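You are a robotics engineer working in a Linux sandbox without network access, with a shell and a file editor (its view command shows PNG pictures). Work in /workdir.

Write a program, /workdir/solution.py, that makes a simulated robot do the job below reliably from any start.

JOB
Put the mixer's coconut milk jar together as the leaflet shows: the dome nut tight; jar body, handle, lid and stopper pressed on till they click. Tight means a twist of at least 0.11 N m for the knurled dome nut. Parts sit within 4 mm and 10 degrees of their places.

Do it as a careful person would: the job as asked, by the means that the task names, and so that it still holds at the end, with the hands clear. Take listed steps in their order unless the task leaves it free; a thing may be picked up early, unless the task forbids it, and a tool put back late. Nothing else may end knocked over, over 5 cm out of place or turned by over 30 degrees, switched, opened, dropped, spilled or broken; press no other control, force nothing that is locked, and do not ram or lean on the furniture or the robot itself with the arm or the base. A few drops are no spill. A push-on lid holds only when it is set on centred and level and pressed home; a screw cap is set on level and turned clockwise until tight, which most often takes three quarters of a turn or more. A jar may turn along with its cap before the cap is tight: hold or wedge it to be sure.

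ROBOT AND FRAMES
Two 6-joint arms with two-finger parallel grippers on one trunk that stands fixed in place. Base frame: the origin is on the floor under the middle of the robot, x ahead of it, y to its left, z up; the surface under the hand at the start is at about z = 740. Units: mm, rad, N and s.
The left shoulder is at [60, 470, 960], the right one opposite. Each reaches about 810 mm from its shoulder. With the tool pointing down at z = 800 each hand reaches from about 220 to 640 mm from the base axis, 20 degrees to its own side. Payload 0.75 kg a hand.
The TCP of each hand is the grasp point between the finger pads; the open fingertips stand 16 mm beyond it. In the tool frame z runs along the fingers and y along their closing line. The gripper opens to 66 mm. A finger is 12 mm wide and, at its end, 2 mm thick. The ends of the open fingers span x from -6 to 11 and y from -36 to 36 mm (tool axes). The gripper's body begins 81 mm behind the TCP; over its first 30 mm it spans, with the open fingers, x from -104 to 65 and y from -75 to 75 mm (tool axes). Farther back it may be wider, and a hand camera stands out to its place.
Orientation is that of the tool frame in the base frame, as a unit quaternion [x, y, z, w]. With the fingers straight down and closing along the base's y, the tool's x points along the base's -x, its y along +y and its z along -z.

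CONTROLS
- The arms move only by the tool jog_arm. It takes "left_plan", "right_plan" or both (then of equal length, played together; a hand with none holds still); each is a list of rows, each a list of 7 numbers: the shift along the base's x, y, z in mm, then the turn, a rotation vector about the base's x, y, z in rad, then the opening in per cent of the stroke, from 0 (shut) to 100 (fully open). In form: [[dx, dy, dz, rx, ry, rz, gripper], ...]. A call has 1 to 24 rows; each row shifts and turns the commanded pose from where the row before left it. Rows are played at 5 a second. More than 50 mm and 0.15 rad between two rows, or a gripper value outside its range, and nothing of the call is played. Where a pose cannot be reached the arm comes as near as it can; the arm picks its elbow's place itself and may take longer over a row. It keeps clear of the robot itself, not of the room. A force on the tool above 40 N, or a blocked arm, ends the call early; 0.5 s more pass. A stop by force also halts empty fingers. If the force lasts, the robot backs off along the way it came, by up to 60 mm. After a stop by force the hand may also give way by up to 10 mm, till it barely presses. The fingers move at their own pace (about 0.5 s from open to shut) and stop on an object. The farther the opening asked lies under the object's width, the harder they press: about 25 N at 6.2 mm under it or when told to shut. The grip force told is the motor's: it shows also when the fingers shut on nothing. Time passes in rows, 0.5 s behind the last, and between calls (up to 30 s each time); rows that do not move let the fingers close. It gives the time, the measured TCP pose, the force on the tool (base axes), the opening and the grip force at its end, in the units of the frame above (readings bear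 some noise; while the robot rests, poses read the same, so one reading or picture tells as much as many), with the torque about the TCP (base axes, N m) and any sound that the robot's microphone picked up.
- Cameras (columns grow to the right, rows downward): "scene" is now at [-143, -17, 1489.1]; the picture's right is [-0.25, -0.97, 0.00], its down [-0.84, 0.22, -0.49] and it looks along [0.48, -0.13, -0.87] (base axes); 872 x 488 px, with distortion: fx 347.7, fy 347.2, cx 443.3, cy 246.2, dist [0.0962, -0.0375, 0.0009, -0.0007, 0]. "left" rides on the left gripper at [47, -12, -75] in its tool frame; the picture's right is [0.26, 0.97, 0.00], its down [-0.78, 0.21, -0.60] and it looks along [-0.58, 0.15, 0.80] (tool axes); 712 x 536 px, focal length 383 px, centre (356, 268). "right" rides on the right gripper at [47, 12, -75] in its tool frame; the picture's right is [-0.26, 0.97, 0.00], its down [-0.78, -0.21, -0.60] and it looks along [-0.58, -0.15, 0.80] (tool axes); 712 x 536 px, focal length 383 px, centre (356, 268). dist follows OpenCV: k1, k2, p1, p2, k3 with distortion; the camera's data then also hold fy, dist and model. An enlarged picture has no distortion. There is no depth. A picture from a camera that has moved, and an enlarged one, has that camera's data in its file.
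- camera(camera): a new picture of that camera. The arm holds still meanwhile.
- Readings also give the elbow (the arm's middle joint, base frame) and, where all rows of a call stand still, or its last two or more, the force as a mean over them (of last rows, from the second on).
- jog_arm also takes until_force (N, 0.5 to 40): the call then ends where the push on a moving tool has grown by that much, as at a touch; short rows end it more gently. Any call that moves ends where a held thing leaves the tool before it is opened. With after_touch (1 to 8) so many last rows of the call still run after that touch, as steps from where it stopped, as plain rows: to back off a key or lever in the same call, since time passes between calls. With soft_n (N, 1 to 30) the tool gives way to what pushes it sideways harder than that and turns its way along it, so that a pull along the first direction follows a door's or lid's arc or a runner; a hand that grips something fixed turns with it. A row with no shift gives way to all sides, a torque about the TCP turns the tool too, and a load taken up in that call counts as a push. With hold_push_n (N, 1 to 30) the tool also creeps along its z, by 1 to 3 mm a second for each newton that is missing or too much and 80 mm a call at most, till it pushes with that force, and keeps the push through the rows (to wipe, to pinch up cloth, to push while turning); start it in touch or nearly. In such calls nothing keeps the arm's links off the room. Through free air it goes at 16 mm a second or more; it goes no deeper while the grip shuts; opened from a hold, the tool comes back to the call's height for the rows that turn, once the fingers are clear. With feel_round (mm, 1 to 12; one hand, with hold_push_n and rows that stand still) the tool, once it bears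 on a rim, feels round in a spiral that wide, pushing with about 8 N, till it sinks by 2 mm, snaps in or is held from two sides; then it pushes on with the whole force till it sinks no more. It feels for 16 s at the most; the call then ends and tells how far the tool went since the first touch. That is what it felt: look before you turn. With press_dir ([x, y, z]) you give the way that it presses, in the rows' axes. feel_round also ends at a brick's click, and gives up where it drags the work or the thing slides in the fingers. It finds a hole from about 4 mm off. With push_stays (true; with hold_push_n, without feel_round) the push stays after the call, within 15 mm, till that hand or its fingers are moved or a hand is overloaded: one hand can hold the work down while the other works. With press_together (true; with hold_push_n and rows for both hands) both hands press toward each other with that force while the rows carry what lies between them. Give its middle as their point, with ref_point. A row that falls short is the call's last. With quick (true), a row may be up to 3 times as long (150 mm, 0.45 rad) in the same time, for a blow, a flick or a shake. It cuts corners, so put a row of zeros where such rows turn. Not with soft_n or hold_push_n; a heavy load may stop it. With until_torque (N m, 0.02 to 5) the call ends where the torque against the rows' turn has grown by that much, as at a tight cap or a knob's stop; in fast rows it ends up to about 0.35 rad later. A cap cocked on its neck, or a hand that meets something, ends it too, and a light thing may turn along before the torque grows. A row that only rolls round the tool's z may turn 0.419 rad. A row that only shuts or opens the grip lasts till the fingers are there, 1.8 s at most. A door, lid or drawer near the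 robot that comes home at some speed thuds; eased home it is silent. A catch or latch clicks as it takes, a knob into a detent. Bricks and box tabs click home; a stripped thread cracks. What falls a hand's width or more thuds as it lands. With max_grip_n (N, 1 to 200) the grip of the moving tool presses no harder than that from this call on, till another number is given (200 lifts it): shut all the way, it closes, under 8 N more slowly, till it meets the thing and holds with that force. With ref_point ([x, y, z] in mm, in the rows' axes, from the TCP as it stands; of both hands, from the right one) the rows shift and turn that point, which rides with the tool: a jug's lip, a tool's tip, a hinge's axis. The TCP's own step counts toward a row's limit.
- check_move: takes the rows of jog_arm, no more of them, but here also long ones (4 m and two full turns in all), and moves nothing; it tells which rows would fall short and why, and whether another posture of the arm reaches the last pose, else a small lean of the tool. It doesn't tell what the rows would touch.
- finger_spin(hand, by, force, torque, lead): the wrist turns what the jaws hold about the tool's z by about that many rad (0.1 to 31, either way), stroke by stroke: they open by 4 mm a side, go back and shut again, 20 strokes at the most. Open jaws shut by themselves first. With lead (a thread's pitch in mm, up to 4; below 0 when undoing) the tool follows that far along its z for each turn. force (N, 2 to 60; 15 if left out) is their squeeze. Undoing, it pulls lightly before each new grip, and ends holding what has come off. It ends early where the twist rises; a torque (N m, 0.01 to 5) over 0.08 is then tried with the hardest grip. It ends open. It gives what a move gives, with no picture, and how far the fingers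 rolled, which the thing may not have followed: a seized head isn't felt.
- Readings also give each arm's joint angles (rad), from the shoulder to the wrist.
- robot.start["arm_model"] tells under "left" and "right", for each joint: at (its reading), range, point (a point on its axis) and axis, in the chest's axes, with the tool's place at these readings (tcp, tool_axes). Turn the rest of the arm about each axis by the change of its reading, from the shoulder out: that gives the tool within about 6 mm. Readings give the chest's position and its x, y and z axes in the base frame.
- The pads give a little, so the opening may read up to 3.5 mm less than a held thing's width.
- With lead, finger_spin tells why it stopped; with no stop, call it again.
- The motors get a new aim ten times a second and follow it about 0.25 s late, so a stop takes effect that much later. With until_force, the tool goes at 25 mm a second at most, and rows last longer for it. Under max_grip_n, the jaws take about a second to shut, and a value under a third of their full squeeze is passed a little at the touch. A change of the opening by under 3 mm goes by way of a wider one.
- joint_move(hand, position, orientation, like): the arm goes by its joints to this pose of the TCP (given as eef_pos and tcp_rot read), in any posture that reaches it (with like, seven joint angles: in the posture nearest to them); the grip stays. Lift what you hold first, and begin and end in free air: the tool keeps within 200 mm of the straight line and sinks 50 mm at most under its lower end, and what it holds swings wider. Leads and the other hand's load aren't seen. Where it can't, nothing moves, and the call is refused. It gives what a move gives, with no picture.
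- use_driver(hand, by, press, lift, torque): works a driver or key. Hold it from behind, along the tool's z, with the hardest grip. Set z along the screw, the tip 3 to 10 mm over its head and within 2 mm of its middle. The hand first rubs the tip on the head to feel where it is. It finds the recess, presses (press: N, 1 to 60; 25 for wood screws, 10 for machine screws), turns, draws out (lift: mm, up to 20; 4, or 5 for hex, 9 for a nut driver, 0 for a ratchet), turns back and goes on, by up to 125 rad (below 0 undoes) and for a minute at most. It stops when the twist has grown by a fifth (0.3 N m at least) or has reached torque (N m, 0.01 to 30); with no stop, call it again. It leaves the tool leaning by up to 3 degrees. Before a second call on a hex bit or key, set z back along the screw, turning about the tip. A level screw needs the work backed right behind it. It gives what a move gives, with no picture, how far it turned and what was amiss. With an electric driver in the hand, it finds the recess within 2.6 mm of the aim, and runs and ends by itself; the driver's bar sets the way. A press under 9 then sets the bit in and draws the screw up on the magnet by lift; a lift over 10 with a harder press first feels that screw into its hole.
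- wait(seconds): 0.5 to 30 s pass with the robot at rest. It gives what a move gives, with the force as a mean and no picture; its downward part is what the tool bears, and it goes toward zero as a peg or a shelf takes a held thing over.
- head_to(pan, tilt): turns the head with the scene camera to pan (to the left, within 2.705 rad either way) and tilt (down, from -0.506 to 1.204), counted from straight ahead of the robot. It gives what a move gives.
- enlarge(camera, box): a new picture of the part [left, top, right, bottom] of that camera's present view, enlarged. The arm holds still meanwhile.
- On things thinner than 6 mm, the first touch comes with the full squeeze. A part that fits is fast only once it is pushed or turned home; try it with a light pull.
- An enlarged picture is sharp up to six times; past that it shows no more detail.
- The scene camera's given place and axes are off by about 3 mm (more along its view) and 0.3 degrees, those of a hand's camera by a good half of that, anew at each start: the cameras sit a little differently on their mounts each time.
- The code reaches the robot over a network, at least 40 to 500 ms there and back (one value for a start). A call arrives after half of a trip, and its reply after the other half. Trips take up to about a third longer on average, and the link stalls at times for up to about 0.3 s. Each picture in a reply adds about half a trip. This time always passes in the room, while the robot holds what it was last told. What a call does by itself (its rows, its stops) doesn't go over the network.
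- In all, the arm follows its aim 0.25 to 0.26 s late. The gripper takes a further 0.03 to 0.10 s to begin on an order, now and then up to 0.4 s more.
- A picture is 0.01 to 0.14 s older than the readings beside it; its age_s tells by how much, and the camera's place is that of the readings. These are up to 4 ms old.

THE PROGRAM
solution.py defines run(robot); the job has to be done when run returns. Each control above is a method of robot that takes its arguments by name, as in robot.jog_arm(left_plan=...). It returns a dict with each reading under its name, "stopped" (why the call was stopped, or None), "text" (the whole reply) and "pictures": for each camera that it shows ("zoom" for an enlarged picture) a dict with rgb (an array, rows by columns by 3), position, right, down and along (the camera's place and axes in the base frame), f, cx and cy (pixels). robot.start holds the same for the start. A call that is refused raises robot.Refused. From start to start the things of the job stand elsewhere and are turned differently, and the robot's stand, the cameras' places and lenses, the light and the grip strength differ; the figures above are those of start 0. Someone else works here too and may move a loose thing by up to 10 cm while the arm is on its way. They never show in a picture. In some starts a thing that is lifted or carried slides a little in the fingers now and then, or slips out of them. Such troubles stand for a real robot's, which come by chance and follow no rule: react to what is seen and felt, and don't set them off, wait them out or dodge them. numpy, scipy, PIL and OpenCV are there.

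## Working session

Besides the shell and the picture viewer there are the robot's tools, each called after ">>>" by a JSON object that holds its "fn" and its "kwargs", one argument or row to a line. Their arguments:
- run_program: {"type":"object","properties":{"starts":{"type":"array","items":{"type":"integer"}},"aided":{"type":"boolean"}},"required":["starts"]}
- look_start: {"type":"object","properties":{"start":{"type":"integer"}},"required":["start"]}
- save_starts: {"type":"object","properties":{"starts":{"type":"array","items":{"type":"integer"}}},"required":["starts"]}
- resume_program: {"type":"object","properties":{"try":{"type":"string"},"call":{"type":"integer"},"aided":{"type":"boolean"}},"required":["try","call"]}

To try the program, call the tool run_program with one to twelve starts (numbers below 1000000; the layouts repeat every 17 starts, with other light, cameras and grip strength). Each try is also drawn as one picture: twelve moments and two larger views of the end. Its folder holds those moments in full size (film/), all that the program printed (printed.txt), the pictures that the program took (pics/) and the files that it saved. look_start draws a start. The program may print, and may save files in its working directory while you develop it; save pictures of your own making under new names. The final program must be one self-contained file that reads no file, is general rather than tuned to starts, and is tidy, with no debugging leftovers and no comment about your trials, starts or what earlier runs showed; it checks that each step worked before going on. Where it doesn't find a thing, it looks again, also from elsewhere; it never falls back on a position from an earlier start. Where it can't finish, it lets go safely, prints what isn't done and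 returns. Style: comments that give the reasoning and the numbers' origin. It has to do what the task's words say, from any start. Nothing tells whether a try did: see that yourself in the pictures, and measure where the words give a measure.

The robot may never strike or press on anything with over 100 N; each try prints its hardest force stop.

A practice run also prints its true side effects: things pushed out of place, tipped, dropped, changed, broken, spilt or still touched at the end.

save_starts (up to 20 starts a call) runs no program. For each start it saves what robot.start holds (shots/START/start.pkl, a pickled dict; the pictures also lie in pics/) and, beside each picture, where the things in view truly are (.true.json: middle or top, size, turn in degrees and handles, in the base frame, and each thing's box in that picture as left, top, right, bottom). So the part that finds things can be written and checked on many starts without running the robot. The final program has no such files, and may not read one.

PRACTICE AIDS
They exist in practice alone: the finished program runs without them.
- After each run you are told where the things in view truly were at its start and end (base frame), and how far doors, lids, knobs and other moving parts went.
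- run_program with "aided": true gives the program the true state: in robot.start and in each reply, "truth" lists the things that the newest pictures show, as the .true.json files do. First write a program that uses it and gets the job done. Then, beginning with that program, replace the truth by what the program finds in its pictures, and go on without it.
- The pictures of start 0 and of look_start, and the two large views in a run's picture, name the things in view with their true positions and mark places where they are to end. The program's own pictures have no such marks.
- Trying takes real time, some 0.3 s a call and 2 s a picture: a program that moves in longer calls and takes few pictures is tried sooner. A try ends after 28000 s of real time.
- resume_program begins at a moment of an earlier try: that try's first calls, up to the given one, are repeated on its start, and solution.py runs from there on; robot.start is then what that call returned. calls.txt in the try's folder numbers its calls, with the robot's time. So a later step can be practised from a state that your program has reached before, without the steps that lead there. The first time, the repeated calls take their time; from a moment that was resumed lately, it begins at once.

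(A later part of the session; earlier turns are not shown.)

```bash
cd /workdir; cat dev/s60_plan.py
```

```text
# ---------------------------------------------------------------------------
# Planning: which hand takes a part how, where there is room, and by which way.
# ---------------------------------------------------------------------------
def shell(xs, ys, zs, spacing=10.0):
    """Points on the faces of a box."""
    lines = [np.linspace(low, high, int((high - low) / spacing) + 2) for low, high in (xs, ys, zs)]
    grid = np.stack(np.meshgrid(*lines), axis=-1).reshape(-1, 3)
    return grid[np.any((grid == grid.min(axis=0)) | (grid == grid.max(axis=0)), axis=1)]


def finger_points():
    """Points round one shut finger, from its sections (z, least x, greatest x, thickness)."""
    sections = np.array([(-81, -28, 31, 29), (-52, -28, 31, 29), (-42, -23, 22, 28), (-20, -15, 17, 19), (16.7, -2, 9, 1)])
    rings = []
    for z in (16.7, 13, 9, 5, 0, -6, -13, -20, -28, -36, -44, -52, -61, -71):
        low, high, thickness = (np.interp(z, sections[:, 0], sections[:, k]) for k in (1, 2, 3))
        ring_ = shell((low, high), (0.07 * max(-z, 0), thickness), (z - 99, z + 99), 5.0 if z > -10 else 9.0)
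        rings.append(np.unique(ring_[np.abs(ring_[:, 2] - z) < 98][:, :2], axis=0) @ np.eye(2, 3) + EZ * z)
    return np.vstack(rings)


HAND_POINTS = np.vstack([shell(*spans, spacing) for spans, spacing in zip(HAND_BOXES, (10, 14, 14, 10, 18))])
FINGER_POINTS = finger_points()
HEAD = np.array([-143.0, 0.0, 1490.0])
TOOL_DOWN = np.diag([-1.0, 1.0, -1.0])


def hand_shape(opening):
    """Points on the hand, and the room that each needs: the farther from the fingertips, the less sure its place."""
    finger_ = FINGER_POINTS + EY * opening / 2
    points = np.vstack([finger_, finger_ * [1, -1, 1], HAND_POINTS])
    return points, np.minimum(0.5 + 0.07 * (PAD[2] - points[:, 2]), 9.0)


class Room:
    """Some of the scene's things, as obstacles."""
    AMPLE = 30.0

    def __init__(self, scene, without=()):
        self.scene = scene
        clouds = [part.cloud()[part.materials != WOOD] for part in scene.known() if part not in without]
        self.points = np.vstack(clouds + [np.zeros((1, 3))])
        self.tree = cKDTree(self.points)

    def distance(self, points):
        to_wall = np.minimum(points[..., 1] - self.scene.ends[0] + 12, self.AMPLE)
        return np.minimum(self.tree.query(points, distance_upper_bound=self.AMPLE)[0], to_wall)

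    def clearance(self, tool, shape):
        """The room to spare between the obstacles and a shape that rides with the tool, and under it."""
        points, margins = apply(tool, shape[0]), shape[1]
        return np.min(self.distance(points) - margins), np.min(points[:, 2] - self.scene.ground(points) - margins)

    def rise_to_clear(self, cloud):
        """How far something must go straight up to be above all that stands in it or within 12 mm of it."""
        def cells(points):
            return tuple(np.clip((points[:, :2] + [0, 900]) // 4, 0, 449).astype(int).T)

        heights = np.full((450, 450), TABLE_Z, np.float32)
        np.maximum.at(heights, cells(self.points), self.points[:, 2])
        return float(np.max(cv2.dilate(heights, np.ones((7, 7)))[cells(cloud)] - cloud[:, 2]))


class Grips:
    """All the ways to take one part: tool poses in its frame, each with the width held and a cost."""

    def __init__(self, name):
        # fitting_costs is what a grip costs besides, if the part is to be fitted with it.
        self.poses, self.widths, self.fitting_costs = [], [], []
        round_ = np.arange(0, 360, 15) * DEG
        if name in ("bush", "spacer", "nut", "lid", "stopper"):
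            # The fingertips end 1.5 mm over a pegged part's underside, clear of the peg's shoulder.
            height, width, bite = {"bush": (4.5, 25, 3), "spacer": (4.5, 18.7, 3), "nut": (8, 24.6, 5.5),
                                   "lid": (22, 37.6, 7), "stopper": (24, 19.6, 5.5)}[name]
            for angle in round_:
                # The nut is turned by rolling the tool, so it belongs on the tool's axis.
                self._add(EZ * height, heading(angle), width, bite, ahead=0.5 if name == "nut" else PAD[0])
            for sign in (1, -1) if name == "stopper" else ():
                # A stopper that lies has its knob under its flange.
                self._add(EZ * 12.5, sign * EY, 38, 6, fitting_cost=np.inf)
        elif "beater" in name:
            # The four-armed one is taken by its wires, the other by its hub.
            angles, width, bite, lean = ((45, 135, 225, 315), 25, 4, 20) if name.startswith("four") else ((90, 270), 18.5, 3, 40)
            for angle in angles:
                self._add(EZ * 4.5, heading(angle * DEG), width, bite, range(-lean, lean + 1, 10))
        elif name == "handle":
            # Only a grip right over the peg guides it well enough. One on its side is taken across its bar, or along its peg.
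            for sign in (1, -1):
                self._add((9, 0, 79), sign * EY, 19.6, 5)
                self._add((43.3, 0, 50), sign * EY, 21.2, 7, fitting_cost=np.inf)
                self._add((6, 0, 70.2), sign * EZ, 31.5, 5, fitting_cost=np.inf)
                for height in (30, 46):
                    self._add((43.3, 0, height), sign * EX, 15.5, 6, fitting_cost=np.inf)
        else:
            # Rings too wide for the gripper are pinched by their wall.
            radius, height, width, bite, flare = {"foot": (51, 39.5, 7.5, 6.5, 0), "gasket": (42.7, 5.5, 7, 2.5, 0),
                                                  "sleeve": (35.6, 90, 3.2, 10, 0), "body": (57, 96, 3, 11, 0.131)}[name]
            for k, sign in np.ndindex(24, 2):
                out = heading(round_[k])
                closing = (-1) ** sign * unit(out - flare * EZ)
                self._add(radius * out + EZ * height, closing, width, bite, range(-50, 51, 10))
                # A tube that has fallen over is taken aslant, at either end. Only a short bite then fits its curved wall.
                for z, leans in ((4, (130, 145, 215, 230)), (height + 5, (-50, 50))) if name in ("sleeve", "body") and k % 2 else ():
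                    self._add((radius + flare * (z - height)) * out + EZ * z, closing, width, 6, leans, fitting_cost=np.inf)
        self.poses, self.widths, self.fitting_costs = np.array(self.poses), np.array(self.widths), np.array(self.fitting_costs)
        # What the hand's camera cannot see of a part, it cannot steer.
        points = Part(name).points[::20]
        seen = np.array([apply(inv(grip @ MOUNTS["right"]), points) for grip in self.poses])
        self.costs = 8 * np.mean(seen[..., 1] < -0.68 * seen[..., 2], axis=1)
        if name in ("nut", "gasket"):
            # A leaning fingertip would meet the foot's wall before the gasket is inside it.
            self.fitting_costs[-self.poses[:, 2, 2] < np.cos((15 if name == "gasket" else 5) * DEG)] = np.inf
        elif name == "handle":
            # From straight above its tilt does not show.
            eyes_x = (self.poses @ MOUNTS["right"])[:, 0, 3]
            self.fitting_costs += 4.0 * (np.abs(eyes_x - 22) < 45)

    def _add(self, contact, closing, width, bite, leans=range(-170, 171, 10), ahead=PAD[0], fitting_cost=0.0):
        """Grips that close along one line through the contact, with the fingertips bite mm beyond it."""
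        down = unit(closing * closing[2] - EZ) if abs(closing[2]) < 1 else EX
        upright = np.c_[np.cross(closing, down), closing, down]
        for R in turns(closing, np.array(leans) * DEG) @ upright:
            self.poses.append(pose(contact - R @ [ahead, 0, PAD[2] - bite], R))
            self.widths.append(width)
            self.fitting_costs.append(fitting_cost)


GRIPS = {name: Grips(name) for name in SHAPES if name not in FURNITURE}
# How much wider than a part the fingers stand to take it, and to let it go.
TAKING, RELEASING = 18.0, 8.0


class Move:
    """A plan to take a part from one pose to another with one grip. It ends at a goal (final), in the air or on the table."""

    def __init__(self, arm, part, index, start, goal, lift, drop, final, in_air):
        self.arm, self.part, self.index, self.start, self.goal = arm, part, index, start, goal
        self.lift, self.drop, self.final, self.in_air = lift, drop, final, in_air
        grips = GRIPS[part.name]
        self.grip, self.width = grips.poses[index], grips.widths[index]
        self.opening, self.release = self.width + TAKING, self.width + RELEASING


class Planner:
    """Finds the cheapest chain of moves that brings a part to one of some goal poses.

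    Where no grip suits both ends, because the part lies on its side or only the
    other arm reaches it, the chain leads over rests on the table or from hand to hand.
    """
    MOVE_COST = 7.0

    def __init__(self, scene, arms, part):
        self.scene, self.arms, self.part, self.grips = scene, arms, part, GRIPS[part.name]
        group = scene.group(part)
        self.room = Room(scene, without=group)
        self.own = np.vstack([apply(inv(part.world()) @ p.world(), p.points) for p in group])
        self.own_tree = cKDTree(self.own)
        self.shapes = {width + gap: hand_shape(width + gap) for width in set(self.grips.widths) for gap in (0, RELEASING, TAKING)}
        self.fouled, self.checked = {}, {}
        self.holder = next((arm for arm in arms if arm.hold is not None and arm.hold.part is part), None)
        if self.holder:
            # What counts now is how the part has come to sit in the fingers.
            self.grips, index = deepcopy(self.grips), self.holder.hold.index
            self.grips.poses[index], self.fouled[index] = inv(part.world()) @ self.holder.tool, False

    def rise(self, T):
        """How far above a pose the part is free to move sideways."""
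        return max(self.room.rise_to_clear(apply(T, self.own)), 12) + 14

    def posture_costs(self, poses, rise, lean_scale):
        """For poses that differ by turn and place only: the cost of each arm and grip, obstacles aside."""
        costs = np.full((len(poses), len(self.arms), len(self.grips.poses)), np.inf, np.float32)
        tools = poses[0] @ self.grips.poses
        lean = np.arccos(np.clip(-tools[:, 2, 2], -1, 1))
        points, margins = self.shapes[max(self.shapes)]
        lowest = (tools[:, 2, :3] @ points.T - margins).min(axis=1) + tools[:, 2, 3]
        ground = min(apply(poses[0], self.own)[:, 2].min(), self.scene.ground(poses[0, :3, 3]))
        usable = np.flatnonzero((lean < 95 * DEG) & (lowest > ground - 2))
        tools = poses[:, None] @ self.grips.poses[usable]
        above = tools + rise * np.outer(np.eye(4)[2], np.eye(4)[3])
        for k, arm in enumerate(self.arms):
            costs[:, k, usable] = (np.maximum(awkwardness(inverse(arm.side, tools)), 0.7 * awkwardness(inverse(arm.side, above)))
                                   + (lean[usable] / lean_scale) ** 2 + self.grips.costs[usable])
        return costs

    def crowding(self, T, index, gap=TAKING):
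        """What it costs that things are near a hand which comes down to this grip; inf if it would touch."""
        grip, width = self.grips.poses[index], self.grips.widths[index]
        shape = self.shapes[width + gap]
        if index not in self.fouled:
            points, margins = self.shapes[width + TAKING]
            self.fouled[index] = np.min(self.own_tree.query(apply(grip, points), distance_upper_bound=10)[0] - 0.5 * margins) < 1
        tool = T @ grip
        key = ((tool[:3] * [20, 20, 20, 1] + 0.01).round().astype(int).tobytes(), width + gap)
        if key not in self.checked and not self.fouled[index]:
            spare, over_ground = self.room.clearance(tool, shape)
            # The open hand comes and goes along its fingers; the shut one lifts and lowers the part.
            for other, on_way in ((backed(tool, 14), shape), (backed(tool, 30), shape), (shifted(tool, EZ * 22), self.shapes[width])):
                spare = min(spare, self.room.clearance(other, on_way)[0]) if spare > 0 else spare
            # A part that is in hand has to go somewhere, even if a fingertip then touches the table.
            sunk = over_ground < (-3 if self.holder and self.holder.hold.index == index else -0.3)
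            self.checked[key] = np.inf if spare <= 0 or sunk else (max(8 - spare, 0) / 4) ** 2
        return np.inf if self.fouled[index] else self.checked[key]

    def rests(self):
        """For each way up that the part can be set down: its poses at some roomy sites, turned every way."""
        families = []
        for up in SET_DOWN.get(self.part.name, [EZ]):
            R = turn_between(up, EZ)
            middle, cloud = R @ self.part.middle, self.own @ R.T
            lying, chosen = pose([-middle[0], -middle[1], -cloud[:, 2].min()], R), []
            radii, low = np.linalg.norm((cloud - middle)[:, :2], axis=1), cloud[:, 2] < cloud[:, 2].min() + BOARD_TOP
            # A round part on its side may roll: it needs more level ground about it, and 110 mm to the table's edge.
            rolls = not self.part.period and up[2] < 1
            sites, spare = free_sites(self.scene, radii.max(), radii[low].max() + 20 * rolls, self.scene.group(self.part), 110 * rolls)
            far = np.max([np.linalg.norm((sites - shoulder(side))[:, :2], axis=1) for side in (1, -1)], axis=0)
            # First some sites that both arms reach, then those with the most room.
            for costs, count in ((0.5 * far - np.minimum(spare, 35), 8), (0.1 * far - np.minimum(spare, 60), 20)):
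                for site in sites[np.argsort(costs)]:
                    if len(chosen) < count and all(norm(site - other) > 45 for other in chosen):
                        chosen.append(site)
            if chosen:
                families.append(np.array([pose(site, yaw) @ lying for site in chosen for yaw in turns(EZ, np.arange(12) * 30 * DEG)]))
        return families

    def way_down(self):
        """The Move that sets the held part down at the rest that is easiest to reach."""
        k, index = self.arms.index(self.holder), self.holder.hold.index
        options = [option for family in self.rests() for option in zip(self.posture_costs(family, 30, 26 * DEG)[:, k, index], family)]
        for cost, T in sorted(options, key=lambda option: option[0]):
            if np.isfinite(cost) and np.isfinite(self.crowding(T, index)):
                return Move(self.holder, self.part, index, None, T, 0, self.rise(T), True, False)
        raise Setback("there is no place to set the %s down" % self.part.name)

    def starts(self):
        """The part's pose. A round one may be taken to lie any way about its axis: one with its y level, or any if it stands."""
        T = self.part.world()
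        if self.part.period or self.part.rides_with is not None:
            return [T]
        spins = np.arange(12) * 30 * DEG if T[2, 2] < -0.9 else [0]
        return [T @ pose(R=rot(EZ * (np.arctan2(T[2, 1], T[2, 0]) + spin))) for spin in spins]

    def handovers(self):
        """The handle alone has room for two hands: poses in the air, and for each the grips' costs and the arm that gives.

        One hand holds its bar from the side and the other takes its top from
        above. Both lean in by 45 degrees, which keeps them 30 mm apart or more.
        """
        along, on_bar = self.grips.poses[:, 2, 2], np.isin(self.grips.widths, (15.5, 21.2))
        giving, taking = on_bar & (along > -0.2) & (along < 0.6), np.isfinite(self.grips.fitting_costs) & (along < -0.9)
        for k, arm in enumerate(self.arms if self.part.name == "handle" else []):
            for R in rot(-EX * arm.side * 45 * DEG) @ turns(EZ, np.arange(4) * 90 * DEG):
                T = pose([380, 0, 970] - R @ self.part.middle, R)
                costs = self.posture_costs(T[None], 30, 45 * DEG)[0]
                costs[k, ~giving] = costs[1 - k, ~taking] = np.inf
                yield T, np.where(costs < 4, costs, np.inf), k

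    def plan(self, goals, goal_costs=0.0, fitting=True):
        """The Moves of the cheapest chain and its cost; none and inf if there is no chain. fitting is false where the goals are on the table."""
        starts = self.starts()
        poses, first = np.array(starts + list(goals)), len(starts)
        ends = len(poses)
        costs = np.concatenate([self.posture_costs(T[None], self.rise(T), 26 * DEG) for T in starts]
                               + [self.posture_costs(poses[first:], self.rise(poses[first]), (20 if fitting else 26) * DEG)])
        costs[first:] += self.grips.fitting_costs if fitting else 0
        costs[costs > 25] = np.inf
        values, givers = np.r_[np.full(first, np.inf), np.ones(ends - first) * goal_costs], {}
        for node, index in zip(*np.nonzero(np.isfinite(costs).any(axis=1))):
            costs[node, :, index] += self.crowding(poses[node], index, TAKING if node < first else RELEASING)
        if self.holder:
            costs[0] = np.inf
            costs[0, self.arms.index(self.holder), self.holder.hold.index] = 0
        chain, cost = self._cheapest(costs, values, first, givers)
        if cost > 2 * self.MOVE_COST + np.min(values):
            for T, in_air, giver in self.handovers():
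                givers[len(poses)] = giver
                poses, costs = np.concatenate([poses, [T]]), np.concatenate([costs, [in_air]])
            for family in self.rests():
                poses, costs = np.concatenate([poses, family]), np.concatenate([costs, self.posture_costs(family, 30, 26 * DEG)])
            values, done = np.r_[values, np.full(len(poses) - ends, np.inf)], set()
            # Obstacles at the rests are costly to check, so that is done only for the chain that is ahead.
            while True:
                chain, cost = self._cheapest(costs, values, first, givers)
                unchecked = {(node, index) for a, _, index, b in chain for node in (a, b) if node >= ends} - done
                if not unchecked:
                    break
                for node, index in unchecked:
                    crowding = self.crowding(poses[node], index)
                    costs[slice(None) if self.fouled[index] else node, :, index] += crowding
                done |= unchecked
        return [Move(self.arms[k], self.part, index, poses[a], poses[b], self.rise(poses[a]), self.rise(poses[b]), b < ends, b in givers)
                for a, k, index, b in chain], cost

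    def _cheapest(self, costs, values, starts, givers):
        """Work back from the goals, a move at a time; gives (from, arm, grip, to) for each move from one of the first poses."""
        rounds, best = [], ([], np.inf)
        for _ in range(5):
            if best[1] < (len(rounds) + 1) * self.MOVE_COST:
                break
            landing = costs + values[:, None, None].astype(np.float32)
            for node, k in givers.items():
                landing[node, 1 - k] = np.inf
            taking = costs + landing.min(axis=0)
            for node, k in givers.items():
                taking[node, k] = np.inf
            rounds.append((taking.reshape(len(costs), -1).argmin(axis=1), landing.argmin(axis=0)))
            values = taking.min(axis=(1, 2)) + self.MOVE_COST
            node = values[:starts].argmin()
            if values[node] < best[1]:
                chain, cost = [], values[node]
                for holds, targets in rounds[::-1]:
                    k, index = divmod(holds[node], costs.shape[2])
                    chain.append((node, k, index, targets[k, index]))
                    node = targets[k, index]
                best = (chain, cost)
        return best


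def plan_route(scene, arm, goal):
    """Joint angles, row by row, to a goal posture: as low as leaves the hand and its load 20 mm of room."""
    load = scene.group(arm.hold.part) if arm.hold else []
    room, (points, margins) = Room(scene, without=load), hand_shape(arm.width)
    for part in load:
        cloud = apply(inv(arm.tool), part.cloud()[::len(part.points) // 400 + 1])
        points, margins = np.vstack([points, cloud]), np.r_[margins, np.full(len(cloud), 2.0)]

    def spare(q):
        return np.array(room.clearance(forward(arm.side, q + arm.error[:6]), (points, margins)))

    ends = [arm.q, goal]
    heights, spares = [forward(arm.side, q)[2, 3] for q in ends], [spare(q) for q in ends]
    best = (-np.inf, None)
    for level in min(heights) + np.array([0, 20, 45, 75, 110, 150, 200, 260]):
        corners = [ends[0]] + [raised(arm.side, q, level - z) for q, z in zip(ends, heights)] + [ends[1]]
        legs = [arm.swing(a, b) for a, b in zip(corners, corners[1:])]
        path = np.array([arm.q] + [q for leg in legs for q in leg])
        fine = np.array([a + (b - a) * share for a, b in zip(path, path[1:]) for share in (0.33, 0.67, 1)])
        # Near its ends a way cannot have more room than they have.
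        places = np.array([forward(arm.side, q)[:3, 3] for q in fine])
        needed = np.min([s - 4 + 0.15 * np.linalg.norm(places - forward(arm.side, q)[:3, 3], axis=1, keepdims=True)
                         for q, s in zip(ends, spares)], axis=0)
        worst = np.min([spare(q) for q in fine] - np.minimum(needed, 20))
        if worst > best[0] + 1:
            best = (worst, path[1:])
        if worst >= 0:
            break
    if best[0] < -14:
        raise Setback("there is no free way for the %s arm" % arm.name)
    return best[1]


def free_sites(scene, radius, base, without, from_edge=0):
    """Places on the table or a board where a thing with these radii would stand flat, with the room left round it at each."""
    margin = max(base + 25, from_edge)
    xs, ys = np.arange(scene.edge + margin, 620, 12.0), np.arange(-480, min(scene.ends[1] - margin, 330), 12.0)
    grid = np.stack(np.meshgrid(xs, ys, 0.0), axis=-1).reshape(-1, 3)
    rim = grid[:, None] + (base + 10) * turns(EZ, np.arange(24) * 15 * DEG)[:, :, 0]
    grid[:, 2] = scene.ground(grid)
    flat = np.all(scene.ground(rim) == grid[:, 2:], axis=1)
    spare = cKDTree(Room(scene, without).points[:, :2]).query(grid[:, :2])[0] - radius
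    keep = flat & (spare > 10)
    return grid[keep], spare[keep]


def best_posture(scene, arms, tools_for, costs, opening, spare):
    """Of the tool poses that tools_for gives for each arm, the cheapest with room to spare; as (arm, joint angles)."""
    room, shape, options = Room(scene), hand_shape(opening), []
    for arm in arms:
        tools = tools_for(arm)
        qs = inverse(arm.side, tools)
        sums = costs + awkwardness(qs) + 0.1 * np.abs(qs - arm.q).sum(axis=1) + 2 * (1 + tools[:, 2, 2])
        options += [option for option in zip(sums, [arm] * len(qs), qs, tools) if np.isfinite(option[0])]
    for _, arm, q, tool in sorted(options, key=lambda option: option[0]):
        if min(room.clearance(tool, shape)) > spare:
            return arm, q
    raise Setback("no free hand can get there")


def viewpoint(scene, arms, target, distance, without=()):
    """An arm and a posture from which its camera sees a point, and from another side than the head does."""
    sights = (turns(EZ, np.arange(12) * 30 * DEG)[:, None] @ turns(EY, np.array([15, 30, 45]) * DEG) @ -EZ).reshape(-1, 3)
    room, cameras, costs = Room(scene, without), [], []
    for sight in sights:
        hidden = np.mean(room.distance(target - np.outer(np.arange(30, distance, 10), sight)) < 15)
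        for roll in turns(EZ, np.arange(12) * 30 * DEG):
            # The target is put 8 degrees above the picture's middle, clear of the fingers.
            cameras.append(pose(target - distance * sight, turn_between(EZ, sight) @ roll @ rot(-EX * 8 * DEG)))
            costs.append(20 * hidden + 2 * max(sight @ unit(target - HEAD), 0.6))
    return best_posture(scene, arms, lambda arm: np.array(cameras) @ inv(arm.mount), np.array(costs), STROKE, 20)


def upright_over(scene, arms, point, opening):
    """An arm and a posture with the fingertips at a point and level. The more a hand leans, the less surely it pushes straight down."""
    leans = np.tile(np.arange(-30, 31, 10), 24)
    Rs = turns(EZ, np.repeat(np.arange(24) * 15 * DEG, 7)) @ turns(EY, leans * DEG) @ TOOL_DOWN
    tools = np.array([pose(point - R @ PAD, R) for R in Rs])
    return best_posture(scene, arms, lambda arm: tools, (leans / 8) ** 2, opening, 8)


def plan_rake(scene, arms, part):
    """How fingertips laid on a crowded part can draw it along the ground, to more room: the arm, its first pose and the part's way."""
    room, shape, cloud = Room(scene, scene.group(part)), hand_shape(0), part.cloud()[::3]
    from_above, floor, options = cKDTree(room.points[:, :2]), cloud[:, 2].min(), []
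    top = cloud[cloud[:, 2] > cloud[:, 2].max() - 1.5]
    tip = top[np.linalg.norm(top - part.centre(), axis=1).argmin()]
    Rs = (turns(EZ, np.arange(24) * 15 * DEG)[:, None] @ turns(EY, np.arange(-60, 61, 10) * DEG) @ TOOL_DOWN).reshape(-1, 3, 3)
    Rs = (Rs[:, None] @ turns(EZ, np.array([0, 30, -30]) * DEG)).reshape(-1, 3, 3)
    tools = np.array([pose(tip - R @ PAD, R) for R in Rs])
    for way in turns(EZ, np.arange(24) * 15 * DEG)[:, :, 0]:
        lengths = np.arange(0, 81, 10)
        swept = cloud + lengths[:, None, None] * way
        # The part may graze what it lies against, if it then draws away from it.
        gaps = room.distance(swept).min(axis=1)
        free = ((gaps > np.minimum(gaps[0] - 1 + 0.1 * lengths, 5)) & (scene.ground(swept).max(axis=1) < floor + 4)
                & (swept[..., 0].min(axis=1) > scene.edge + 15))
        gains = from_above.query(swept[..., :2])[0].min(axis=1).clip(0, 100) * np.cumprod(free)
        if gains.max() > gains[0] + 12:
            way = way * lengths[gains.argmax()]
            for arm in arms:
                costs = sum(awkwardness(inverse(arm.side, T)) for T in (tools, pose(way) @ tools)) + 6 * tools[:, 2, 2] - 0.1 * gains.max()
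                options += [(cost, arm, k, way) for k, cost in enumerate(costs) if np.isfinite(cost)]
    roomy = [min(min(room.clearance(backed(tool, height), shape)) for height in (0, 25, 50)) > 1 for tool in tools]
    for _, arm, k, way in sorted(options, key=lambda option: option[0]):
        if roomy[k] and all(min(room.clearance(shifted(tools[k], way * share), shape)) > 1 for share in (0.33, 0.67, 1)):
            return arm, tools[k], way
    raise Setback("no hand can take the %s or draw it to more room" % part.name)
```

```bash
cd /workdir; grep -n -i -B6 -A25 "rake" runs/056_start102/log.txt | cut -c1-190 | head -90; cat runs/056_start102/printed.txt | head -20
```

```text
220- DONE  TRUE r foot [370, -149, 779] y107.0 t0 | r body [360, -152, 831] y-164.0 t0
221-===== handle #574 t693
222-[cp hand call 574]
223-  L127 #576 l 0.4mm 0.2d | body 0.42/27 0.1mm 0.1d | handle 0.98/77 0.9mm 1.4d  
224- INSPECT L128 #579 6s handle [354. -28. 754.] y-163 t58 -> [354. -28. 755.] y-163 t58  TRUE handle [355, -30, 755] y-164.0 t59
225- PLAN handle 0.4s cost inf 
226: RAKE #579 [354. -28. 755.] y-163 t58  TRUE handle [355, -30, 755] y-164.0 t59
227-  L129 #582 l 0.2mm 0.3d | handle 0.87/277 1.1mm 0.8d  
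228-  L130 #584 l 0.1mm 0.0d | handle 0.89/98 0.5mm 0.2d  
229-SURVEY L131 #596 foot [ 370. -147.  779.] y17 t0; handle [348. -20. 751.] y115 t90; lid [389. 295. 767.] y-0 t0; stoppe [ 474. -249.  768.] y-0 t0; small  [ 434. -318.  753.] y-85 t0; la
230: RAKED #596 [348. -20. 751.] y115 t90  TRUE handle [348, -22, 751] y114.0 t90
231-  L132 #598 l 0.4mm 0.1d | body 0.62/15 0.0mm 0.0d | handle 0.92/85 0.4mm 0.1d  
232- INSPECT L133 #601 5s handle [347. -20. 751.] y115 t90 -> [347. -20. 751.] y115 t90  TRUE handle [348, -22, 751] y114.0 t90
233- PLAN handle 0.6s cost 16.8 (l 149 10>35 [354.  30.] AIR) (r 17 45>0 [ 309. -165.])
234-  L134 #604 l 0.7mm 0.1d | body 0.50/13 0.2mm 0.3d | handle 0.86/289 0.4mm 0.2d  
235-  L135 #606 l 0.5mm 0.0d | handle 0.95/97 0.0mm 0.5d  
236-  L136 #608 l 0.2mm 0.1d | handle 0.77/98 0.4mm 0.0d  
237-  L137 #614 l 0.4mm 0.1d | body 0.62/117 0.1mm 0.3d | handle 0.84/298 1.6mm 1.4d  
238- TOOK w14.9 q [0.96 0.95 0.98 0.22 1.24 1.3 ] inhand [ 0.3 -0.4 -2.8  1.1  0.9 -0.3] [349. -21. 777.] y115 t91  TRUE handle [349, -24, 777] y115.0 t90
239-  L138 #618 l 0.7mm 0.2d | body 0.77/190 0.2mm 0.3d | handle 0.74/303 0.3mm 0.5d  
240-  L139 #621 r 1.1mm 0.2d | body 0.73/41 0.0mm 0.1d | handle 0.85/220 3.5mm 0.9d  
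241-  L140 #623 r 0.3mm 0.0d | body 0.78/25 0.0mm 0.1d | handle 0.90/65 1.1mm 0.4d  
242-  L141 #625 r 0.1mm 0.0d | body 0.84/16 0.0mm 0.1d | handle 0.90/81 2.3mm 0.7d  
243-  L142 #632 r 0.6mm 0.1d | body 0.93/64 0.0mm 0.1d | handle 0.82/300 1.1mm 0.6d  
244- TOOK w19.2 q [0.78 0.26 1.51 0.66 0.92 0.43] inhand [ 0.6  0.2  1.2 -0.1 -0.1  0.1] [379.   3. 997.] y1 t44  TRUE handle [380, 0, 996] y0.0 t44
245- INSERT q [ 0.9   0.16  1.8  -0.02  1.21 -2.55]
246-[cp in_hand call 635]
247-  L143 #638 r 1.7mm 0.4d | body 0.76/195 0.1mm 0.1d | handle 0.81/302 1.6mm 1.7d off [-2.5 -0.3 50.5] rot [ 0.6  1.4 -1.3]  TRUE r body [360, -152, 831] y-164.0 t0 | handle [281, -174, 8
248-  L144 #642 r 0.3mm 0.2d | body 0.72/197 0.2mm 0.2d | handle 0.82/282 0.6mm 0.2d off [-0.7  0.7 23.1] rot [-0.3  0.9 -0.7]  TRUE r body [360, -152, 831] y-164.0 t0 | handle [283, -173, 8
249-  L145 #649 r 0.1mm 0.1d | body 0.73/191 0.1mm 0.2d | handle 0.77/293 2.1mm 1.6d off [ 0.2  1.2 22.1] rot [ 0.6  1.8 -0.5]  TRUE r body [360, -152, 831] y-164.0 t0 | handle [284, -173, 8
250-  L146 #656 r 0.2mm 0.1d | body 0.72/191 0.1mm 0.0d | handle 0.84/273 2.2mm 1.5d off [ 0.4 -0.5 22.8] rot [-0.7  0.8  0.3]  TRUE r body [360, -152, 831] y-164.0 t0 | handle [284, -175, 8
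251-  L147 #661 r 0.1mm 0.0d | body 0.74/189 0.2mm 0.0d | handle 0.84/233 0.8mm 1.4d off [ 0.4  1.  16. ] rot [ 0.3 -0.5  1.2]  TRUE r body [360, -152, 831] y-164.0 t0 | handle [284, -173, 8
252-  L148 #665 r 0.4mm 0.0d | body 0.76/208 0.2mm 0.1d | handle 0.86/258 0.9mm 0.6d off [ 1.5  1.3 26.6] rot [ 0.2 -0.8 -0.5]  TRUE r body [360, -152, 831] y-164.0 t0 | handle [285, -172, 8
253-  L149 #672 r 0.4mm 0.1d | body 0.72/212 0.1mm 0.2d | handle 0.87/258 1.3mm 0.8d off [ 0.3 -0.7 27.8] rot [-0.4  0.2  0.4]  TRUE r body [360, -152, 831] y-164.0 t0 | handle [284, -174, 8
254-  L150 #679 r 0.2mm 0.1d | body 0.76/206 0.1mm 0.2d | handle 0.81/267 0.1mm 0.7d off [ 1.3  0.9 27.7] rot [ 0.1  0.  -1. ]  TRUE r body [360, -152, 831] y-164.0 t0 | handle [285, -172, 8
255-  L151 #684 r 0.1mm 0.1d | body 0.70/175 0.1mm 0.1d | handle 0.77/253 3.3mm 2.2d off [-0.6 -0.1  8.2] rot [ 1.5  1.6 -0.5]  TRUE r body [360, -152, 831] y-164.0 t0 | handle [284, -174, 8
bush four spac two- nut gask slee body hand lid stop The jar is put together.
```

```bash
cd /workdir; cat dev/s42_parts.py; cat dev/smoke.py; cat dev/rp.py
```

```text
# ---------------------------------------------------------------------------
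# The parts, each in its own frame: z up as it sits in the jar, origin in the
# middle of its underside. All sizes were measured in the cameras' pictures.
# ---------------------------------------------------------------------------
def beater(arms):
    """A hub with a square hole, and wire loops that point at the hole's sides."""
    hub = ring(STEEL, 3.8, 9.25, 0, 8)
    hub.crease[[0, 3]] = False
    loop = [(8.2, -3.1)] + [(24.1 + 4.2 * np.cos(a), 4.2 * np.sin(a)) for a in np.linspace(-90, 90, 5) * DEG] + [(8.2, 3.1)]
    wires = []
    for k in range(arms):
        corners = np.c_[loop, np.full(len(loop), 4.0)] @ rot(EZ * 2 * np.pi * k / arms).T
        wires += [wire(STEEL, a, b, 1.5) for a, b in zip(corners, corners[1:])]
    return [hub] + wires


def peg(at, radius):
    return Lathe(BROWN, [(0, 12), (8.3, 12), (8.3, 19), (radius, 19), (radius, 27), (0, 27)], at)


PEGS = {"bush": (-75, -100), "spacer": (-75, -35), "four-armed beater": (55, -100), "two-armed beater": (55, -20)}
BOARD_TOP, PEG_SHOULDER = 12.0, 19.0
SHAPES = {
    "foot": [Lathe(BLUE, [(0, 0), (51.8, 0), (54.7, 30), (54.7, 46), (48.7, 46), (47.2, 44.5), (47.2, 30), (0, 30)]),
             ring(STEEL, 0, 37, 30, 30.8), ring(STEEL, 0, 10.6, 30.8, 33.5),
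             box(STEEL, (-3.4, 3.4), (-3.4, 3.4), (33.5, 66.3)),
             Lathe(STEEL, [(0, 66.3), (2.9, 66.3), (2.9, 77), (1.9, 78), (0, 78)])]
    + [box(BLUE, (48, 66), (-7.7, 7.7), (12.6, 29.3), 2, k * np.pi / 2) for k in range(4)],
    "bush": [Lathe(BLACK, [(6.3, 0), (12, 0), (12.5, 0.5), (12.5, 8.5), (12, 9), (6.3, 9), (5.8, 8.5), (5.8, 0.5)])],
    "four-armed beater": beater(4),
    "spacer": [ring(BRASS, 5.4, 9.35, 0, 8)],
    "two-armed beater": beater(2),
    "nut": [Lathe(STEEL, [(0, 12), (3.9, 12), (3.9, 0), (11.8, 0), (11.8, 1.5), (12.4, 1.5), (12.4, 13.7), (12.1, 13.7),
                          (11, 18), (6, 19.4), (0, 20)])],
    "gasket": [ring(RED, 39.2, 46.2, 0, 8)],
    "sleeve": [ring(WHITE, 34, 37.2, 88.4, 98), ring(STEEL, 35.5, 36.5, 9.6, 88.4), ring(WHITE, 34, 37.2, 0, 9.6)],
    "body": [Lathe(STEEL, [(43.4, 0), (45.8, 0), (59.3, 103.8), (58.3, 105), (57, 105)]),
             box(BLUE, (56, 65), (-10.7, 10.7), (66.1, 85.7), 0.5), box(BLUE, (75.8, 79.3), (-10.7, 10.7), (66.1, 85.7), 0.5),
             box(BLUE, (60, 79.3), (-10.7, -7.3), (66.1, 85.7), 0.5), box(BLUE, (60, 79.3), (7.3, 10.7), (66.1, 85.7), 0.5)],
    "handle": [box(BLUE, (35.7, 51.2), (-10.6, 10.6), (7, 86), 4.4), box(WHITE, (34, 52), (-10.7, 10.7), (0, 7.7), 2),
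               box(BLUE, (0, 45), (-9.8, 9.8), (72.4, 86), 3.6), box(BLUE, (1, 11), (-7.1, 7.1), (54.5, 73.6), 0.5)],
    "lid": [Lathe(WHITE, [(13.3, 0), (55, 0), (55, 8.7), (61, 8.7), (61, 11.8), (18.8, 12.8), (13.3, 12.8)]),
            ring(BLUE, 13.3, 18.8, 12.8, 30)],
    "stopper": [Lathe(WHITE, [(0, 0), (11, 0), (13, 2.5), (13, 10.4), (19, 10.4), (19, 14), (17, 16.2), (9.8, 16.2),
                              (9.8, 30.5), (8.3, 32), (0, 32)])],
    "small board": [box(WOOD, (-120, 120), (-150, 150), (0, BOARD_TOP), 2.7)]
    + [peg(at, 2.8 if "beater" in name else 4) for name, at in PEGS.items()],
    "large board": [box(WOOD, (-135, 135), (-150, 150), (0, BOARD_TOP), 2.7),
                    box(BROWN, (44.6, 70.6), (-97.9, -72.9), (BOARD_TOP, 96), 0.5)],
    "leaflet": [Hull(WHITE, [(x, y + d, z) for x in (-210, 210) for y, z in ((0, 0), (122, 265)) for d in (0, 1)])],
}
FURNITURE = ("large board", "small board", "leaflet")
# The turn about z after which a part looks the same; the others are round.
PERIODS = {"foot": np.pi / 2, "four-armed beater": np.pi / 2, "two-armed beater": np.pi,
           "body": 2 * np.pi, "handle": 2 * np.pi, **dict.fromkeys(FURNITURE, 2 * np.pi)}
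# Besides upright, a part can rest on these faces of its hull: the direction in it that then points up.
RESTS = {"bush": [EX], "spacer": [EX], "nut": [EX, -EZ], "sleeve": [EX], "body": [(0, 1, 0.13), -EZ],
         "lid": [-EZ, (0.4, 0, -0.92)], "stopper": [(0.86, 0, -0.51), (0.79, 0, 0.61), -EZ],
         "handle": [EY, -EY, (0.86, 0, 0.51), -EX, -EZ]}
# Those of its rests on which a part is steady enough to be set down for a new grip.
SET_DOWN = {"nut": [EZ, EX], "stopper": [EZ, (0.79, 0, 0.61), (0.86, 0, -0.51)], "handle": [EY, -EY, (0.86, 0, 0.51)],
            "sleeve": [EZ, EX], "body": [EZ, (0, 1, 0.13), (0, -1, 0.13)]}


def finger(side):
    """One finger in the tool frame, shut: a wedge-shaped blade and the boss it hangs from."""
    blade = [(x, y, 16.7) for x in (8.6, -1.7) for y in (0, 0.5)]
    blade += [(-28.6, 7.3, -60), (22, 4.7, -45), (-20, 28, -60), (20.5, 28.7, -45)]
    boss = [(19.3 + 11.7 * np.cos(a), y, -55 + 11.7 * np.sin(a)) for a in np.arange(0, 121, 30) * DEG for y in (7, 25)]
    boss += [(x, y, -75) for x in (31, -5) for y in (9, 25)]
    return [Hull(FINGER, np.array(corners) * [1, side, 1]) for corners in (blade, boss)]


FINGERS = {side: finger(side) for side in (1, -1)}
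# The rail, motor, bracket, camera and wrist in the tool frame, measured in the head camera's pictures.
HAND_BOXES = (((-20, 22), (-75, 75), (-104, -81)), ((-44, 20), (-22, 22), (-137, -104)), ((-118, -44), (-27, 27), (-146, -104)),
              ((22, 65), (-26, 26), (-98, -72)), ((-36, 36), (-36, 36), (-228, -137)))


class Part(Thing):
    """A thing on the table, with a cloud of surface points and the covariance of its pose."""

    def __init__(self, name):
        super().__init__(name, SHAPES[name])
        surfaces = [solid.surface(8 if solid.radius > 100 else 3) for solid in self.solids]
        self.points, self.normals = (np.vstack(column) for column in zip(*surfaces))
        self.materials = np.concatenate([np.full(len(p), s.material) for s, (p, _) in zip(self.solids, surfaces)])
        self.middle = (self.points.min(axis=0) + self.points.max(axis=0)) / 2
        self.radius = float(np.linalg.norm(self.points - self.middle, axis=1).max())
        self.period = PERIODS.get(name, 0)
        self.ups = [EZ] + [unit(up) for up in RESTS.get(name, [])]
        # refuted are places where it seemed to be from afar, but was not.
        self.spread, self.refuted = None, []
        # For each time that its peg came up with it, it is gripped a millimetre higher.
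        self.clinging = 0.0
        # With fewer of its edges agreeing than this it is not there. The nut's knurl mirrors the ground.
        self.least_share = 0.2 if name == "nut" else 0.35

    def centre(self):
        return apply(self.world(), self.middle)

    def cloud(self):
        return apply(self.world(), self.points)

    def refute(self, spot):
        self.pose = None
        self.refuted.append(spot)

    def is_refuted(self):
        return any(norm(self.centre() - spot) < 10 for spot in self.refuted)


import sys; RUN=sys.argv[1]
exec(open('/workdir/dev/rp.py').read())
R=Replay(RUN); RB=Log(R); RB.count=lambda: R.i
class J2(Job):
    def __init__(s,r): HH[0]=s; super().__init__(r)
try:
    H=J2(RB); H.work(); H.withdraw(); print('OK',H.link.catches)
except Ended as e: print('ended',e,'of',len(R.L))
# offline replay: exec this, then H=resume('042_start19','nut'); H.fit_part(...) etc. Output goes to /tmp/rp
import glob,os,sys,shutil
RP=os.environ.get('RP','/tmp/rp'); shutil.rmtree(RP,ignore_errors=True); os.makedirs(RP); os.chdir(RP)
exec(''.join(open(f).read() for f in sorted(glob.glob('/workdir/dev/s[0-9][0-9]_*.py'))+['/workdir/dev/harness.py','/workdir/dev/x2.py']))
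class Ended(Exception): pass
class Replay:
    class Refused(Exception): pass
    def __init__(s,run):
        d='/workdir/runs/%s/'%run; s.L=pickle.load(open(d+'log.pkl','rb')); P=[p for p in sorted(glob.glob(d+'pics/*.png'),key=lambda p:int(os.path.basename(p).split('_')[0])) if '/000_' not in p]
        I=[i for i,(n,k,r) in enumerate(s.L) if i and r['pictures']]; s.pic=dict(zip(I[::-1],P[::-1])); s.i=0; s.d=d
        s.start=s.L[0][2]
        for c,p in s.start['pictures'].items():
            if os.path.exists(d+'pics/000_%s.png'%c): p['rgb']=cv2.imread(d+'pics/000_%s.png'%c)[:,:,::-1].copy()
    def __getattr__(s,n):
        def f(**k):
            # moves may differ in number; pictures must come in order
            j=s.i+1
            if n in('camera','enlarge'):
                while j<len(s.L) and s.L[j][0] not in('camera','enlarge'):
                    j+=1
                    for a in HH[0].arms: a.take_readings(s.L[j-1][2])
                if j>=len(s.L) or s.L[j][0]!=n or s.L[j][1]['camera']!=k['camera']: raise Ended('%d: %s %s'%(j,n,k))
            elif j>=len(s.L): raise Ended('end')
            elif s.L[j][0]!=n: return dict(s.L[s.i][2],heard=None)
            s.i=j; r=dict(s.L[j][2])
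            if j in s.pic: r['pictures']={c:dict(p,rgb=cv2.imread(s.pic[j])[:,:,::-1].copy()) for c,p in r['pictures'].items()}
            return r
        return f
def resume(run,name,base=0):
    global RB
    R=Replay(run); RB=Log(R); RB.count=lambda: R.i+base
    n,state=_U(open(R.d+'cp_%s.pkl'%name,'rb')).load(); R.i=n-base; RB.last=R.L[R.i][2]; H=HH[0]=state[1]
    for p in H.scene.parts.values():
        fresh=Part(p.name)
        for k,v in vars(fresh).items():
            if k not in('pose','rides_with','spread'): setattr(p,k,v)
    for a in H.arms:
        if not hasattr(a,'forearm'): a.forearm=Arm(H.link,a.name).forearm; a.update()
    for o,f in ((H.scene,Scene()),):
        for k,v in vars(f).items(): vars(o).setdefault(k,v)
    vars(H).setdefault('sought',set()); vars(H).setdefault('silent_pushes',0)
    if not np.isfinite(H.scene.ends[0]): H.scene.ends=(-672,440)
    return H
def checkpoint(*a): pass
def show(): LOGF.flush(); print(''.join(l[:230].rstrip()+'\n' for l in open(RP+'/log.txt')))
def load(run,name):
    global RB
    RB=type('X',(),dict(count=lambda s:0,last={},clock=0))()
    n,state=_U(open('/workdir/runs/%s/cp_%s.pkl'%(run,name),'rb')).load(); HH[0]=state[1]; return state[1]
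```

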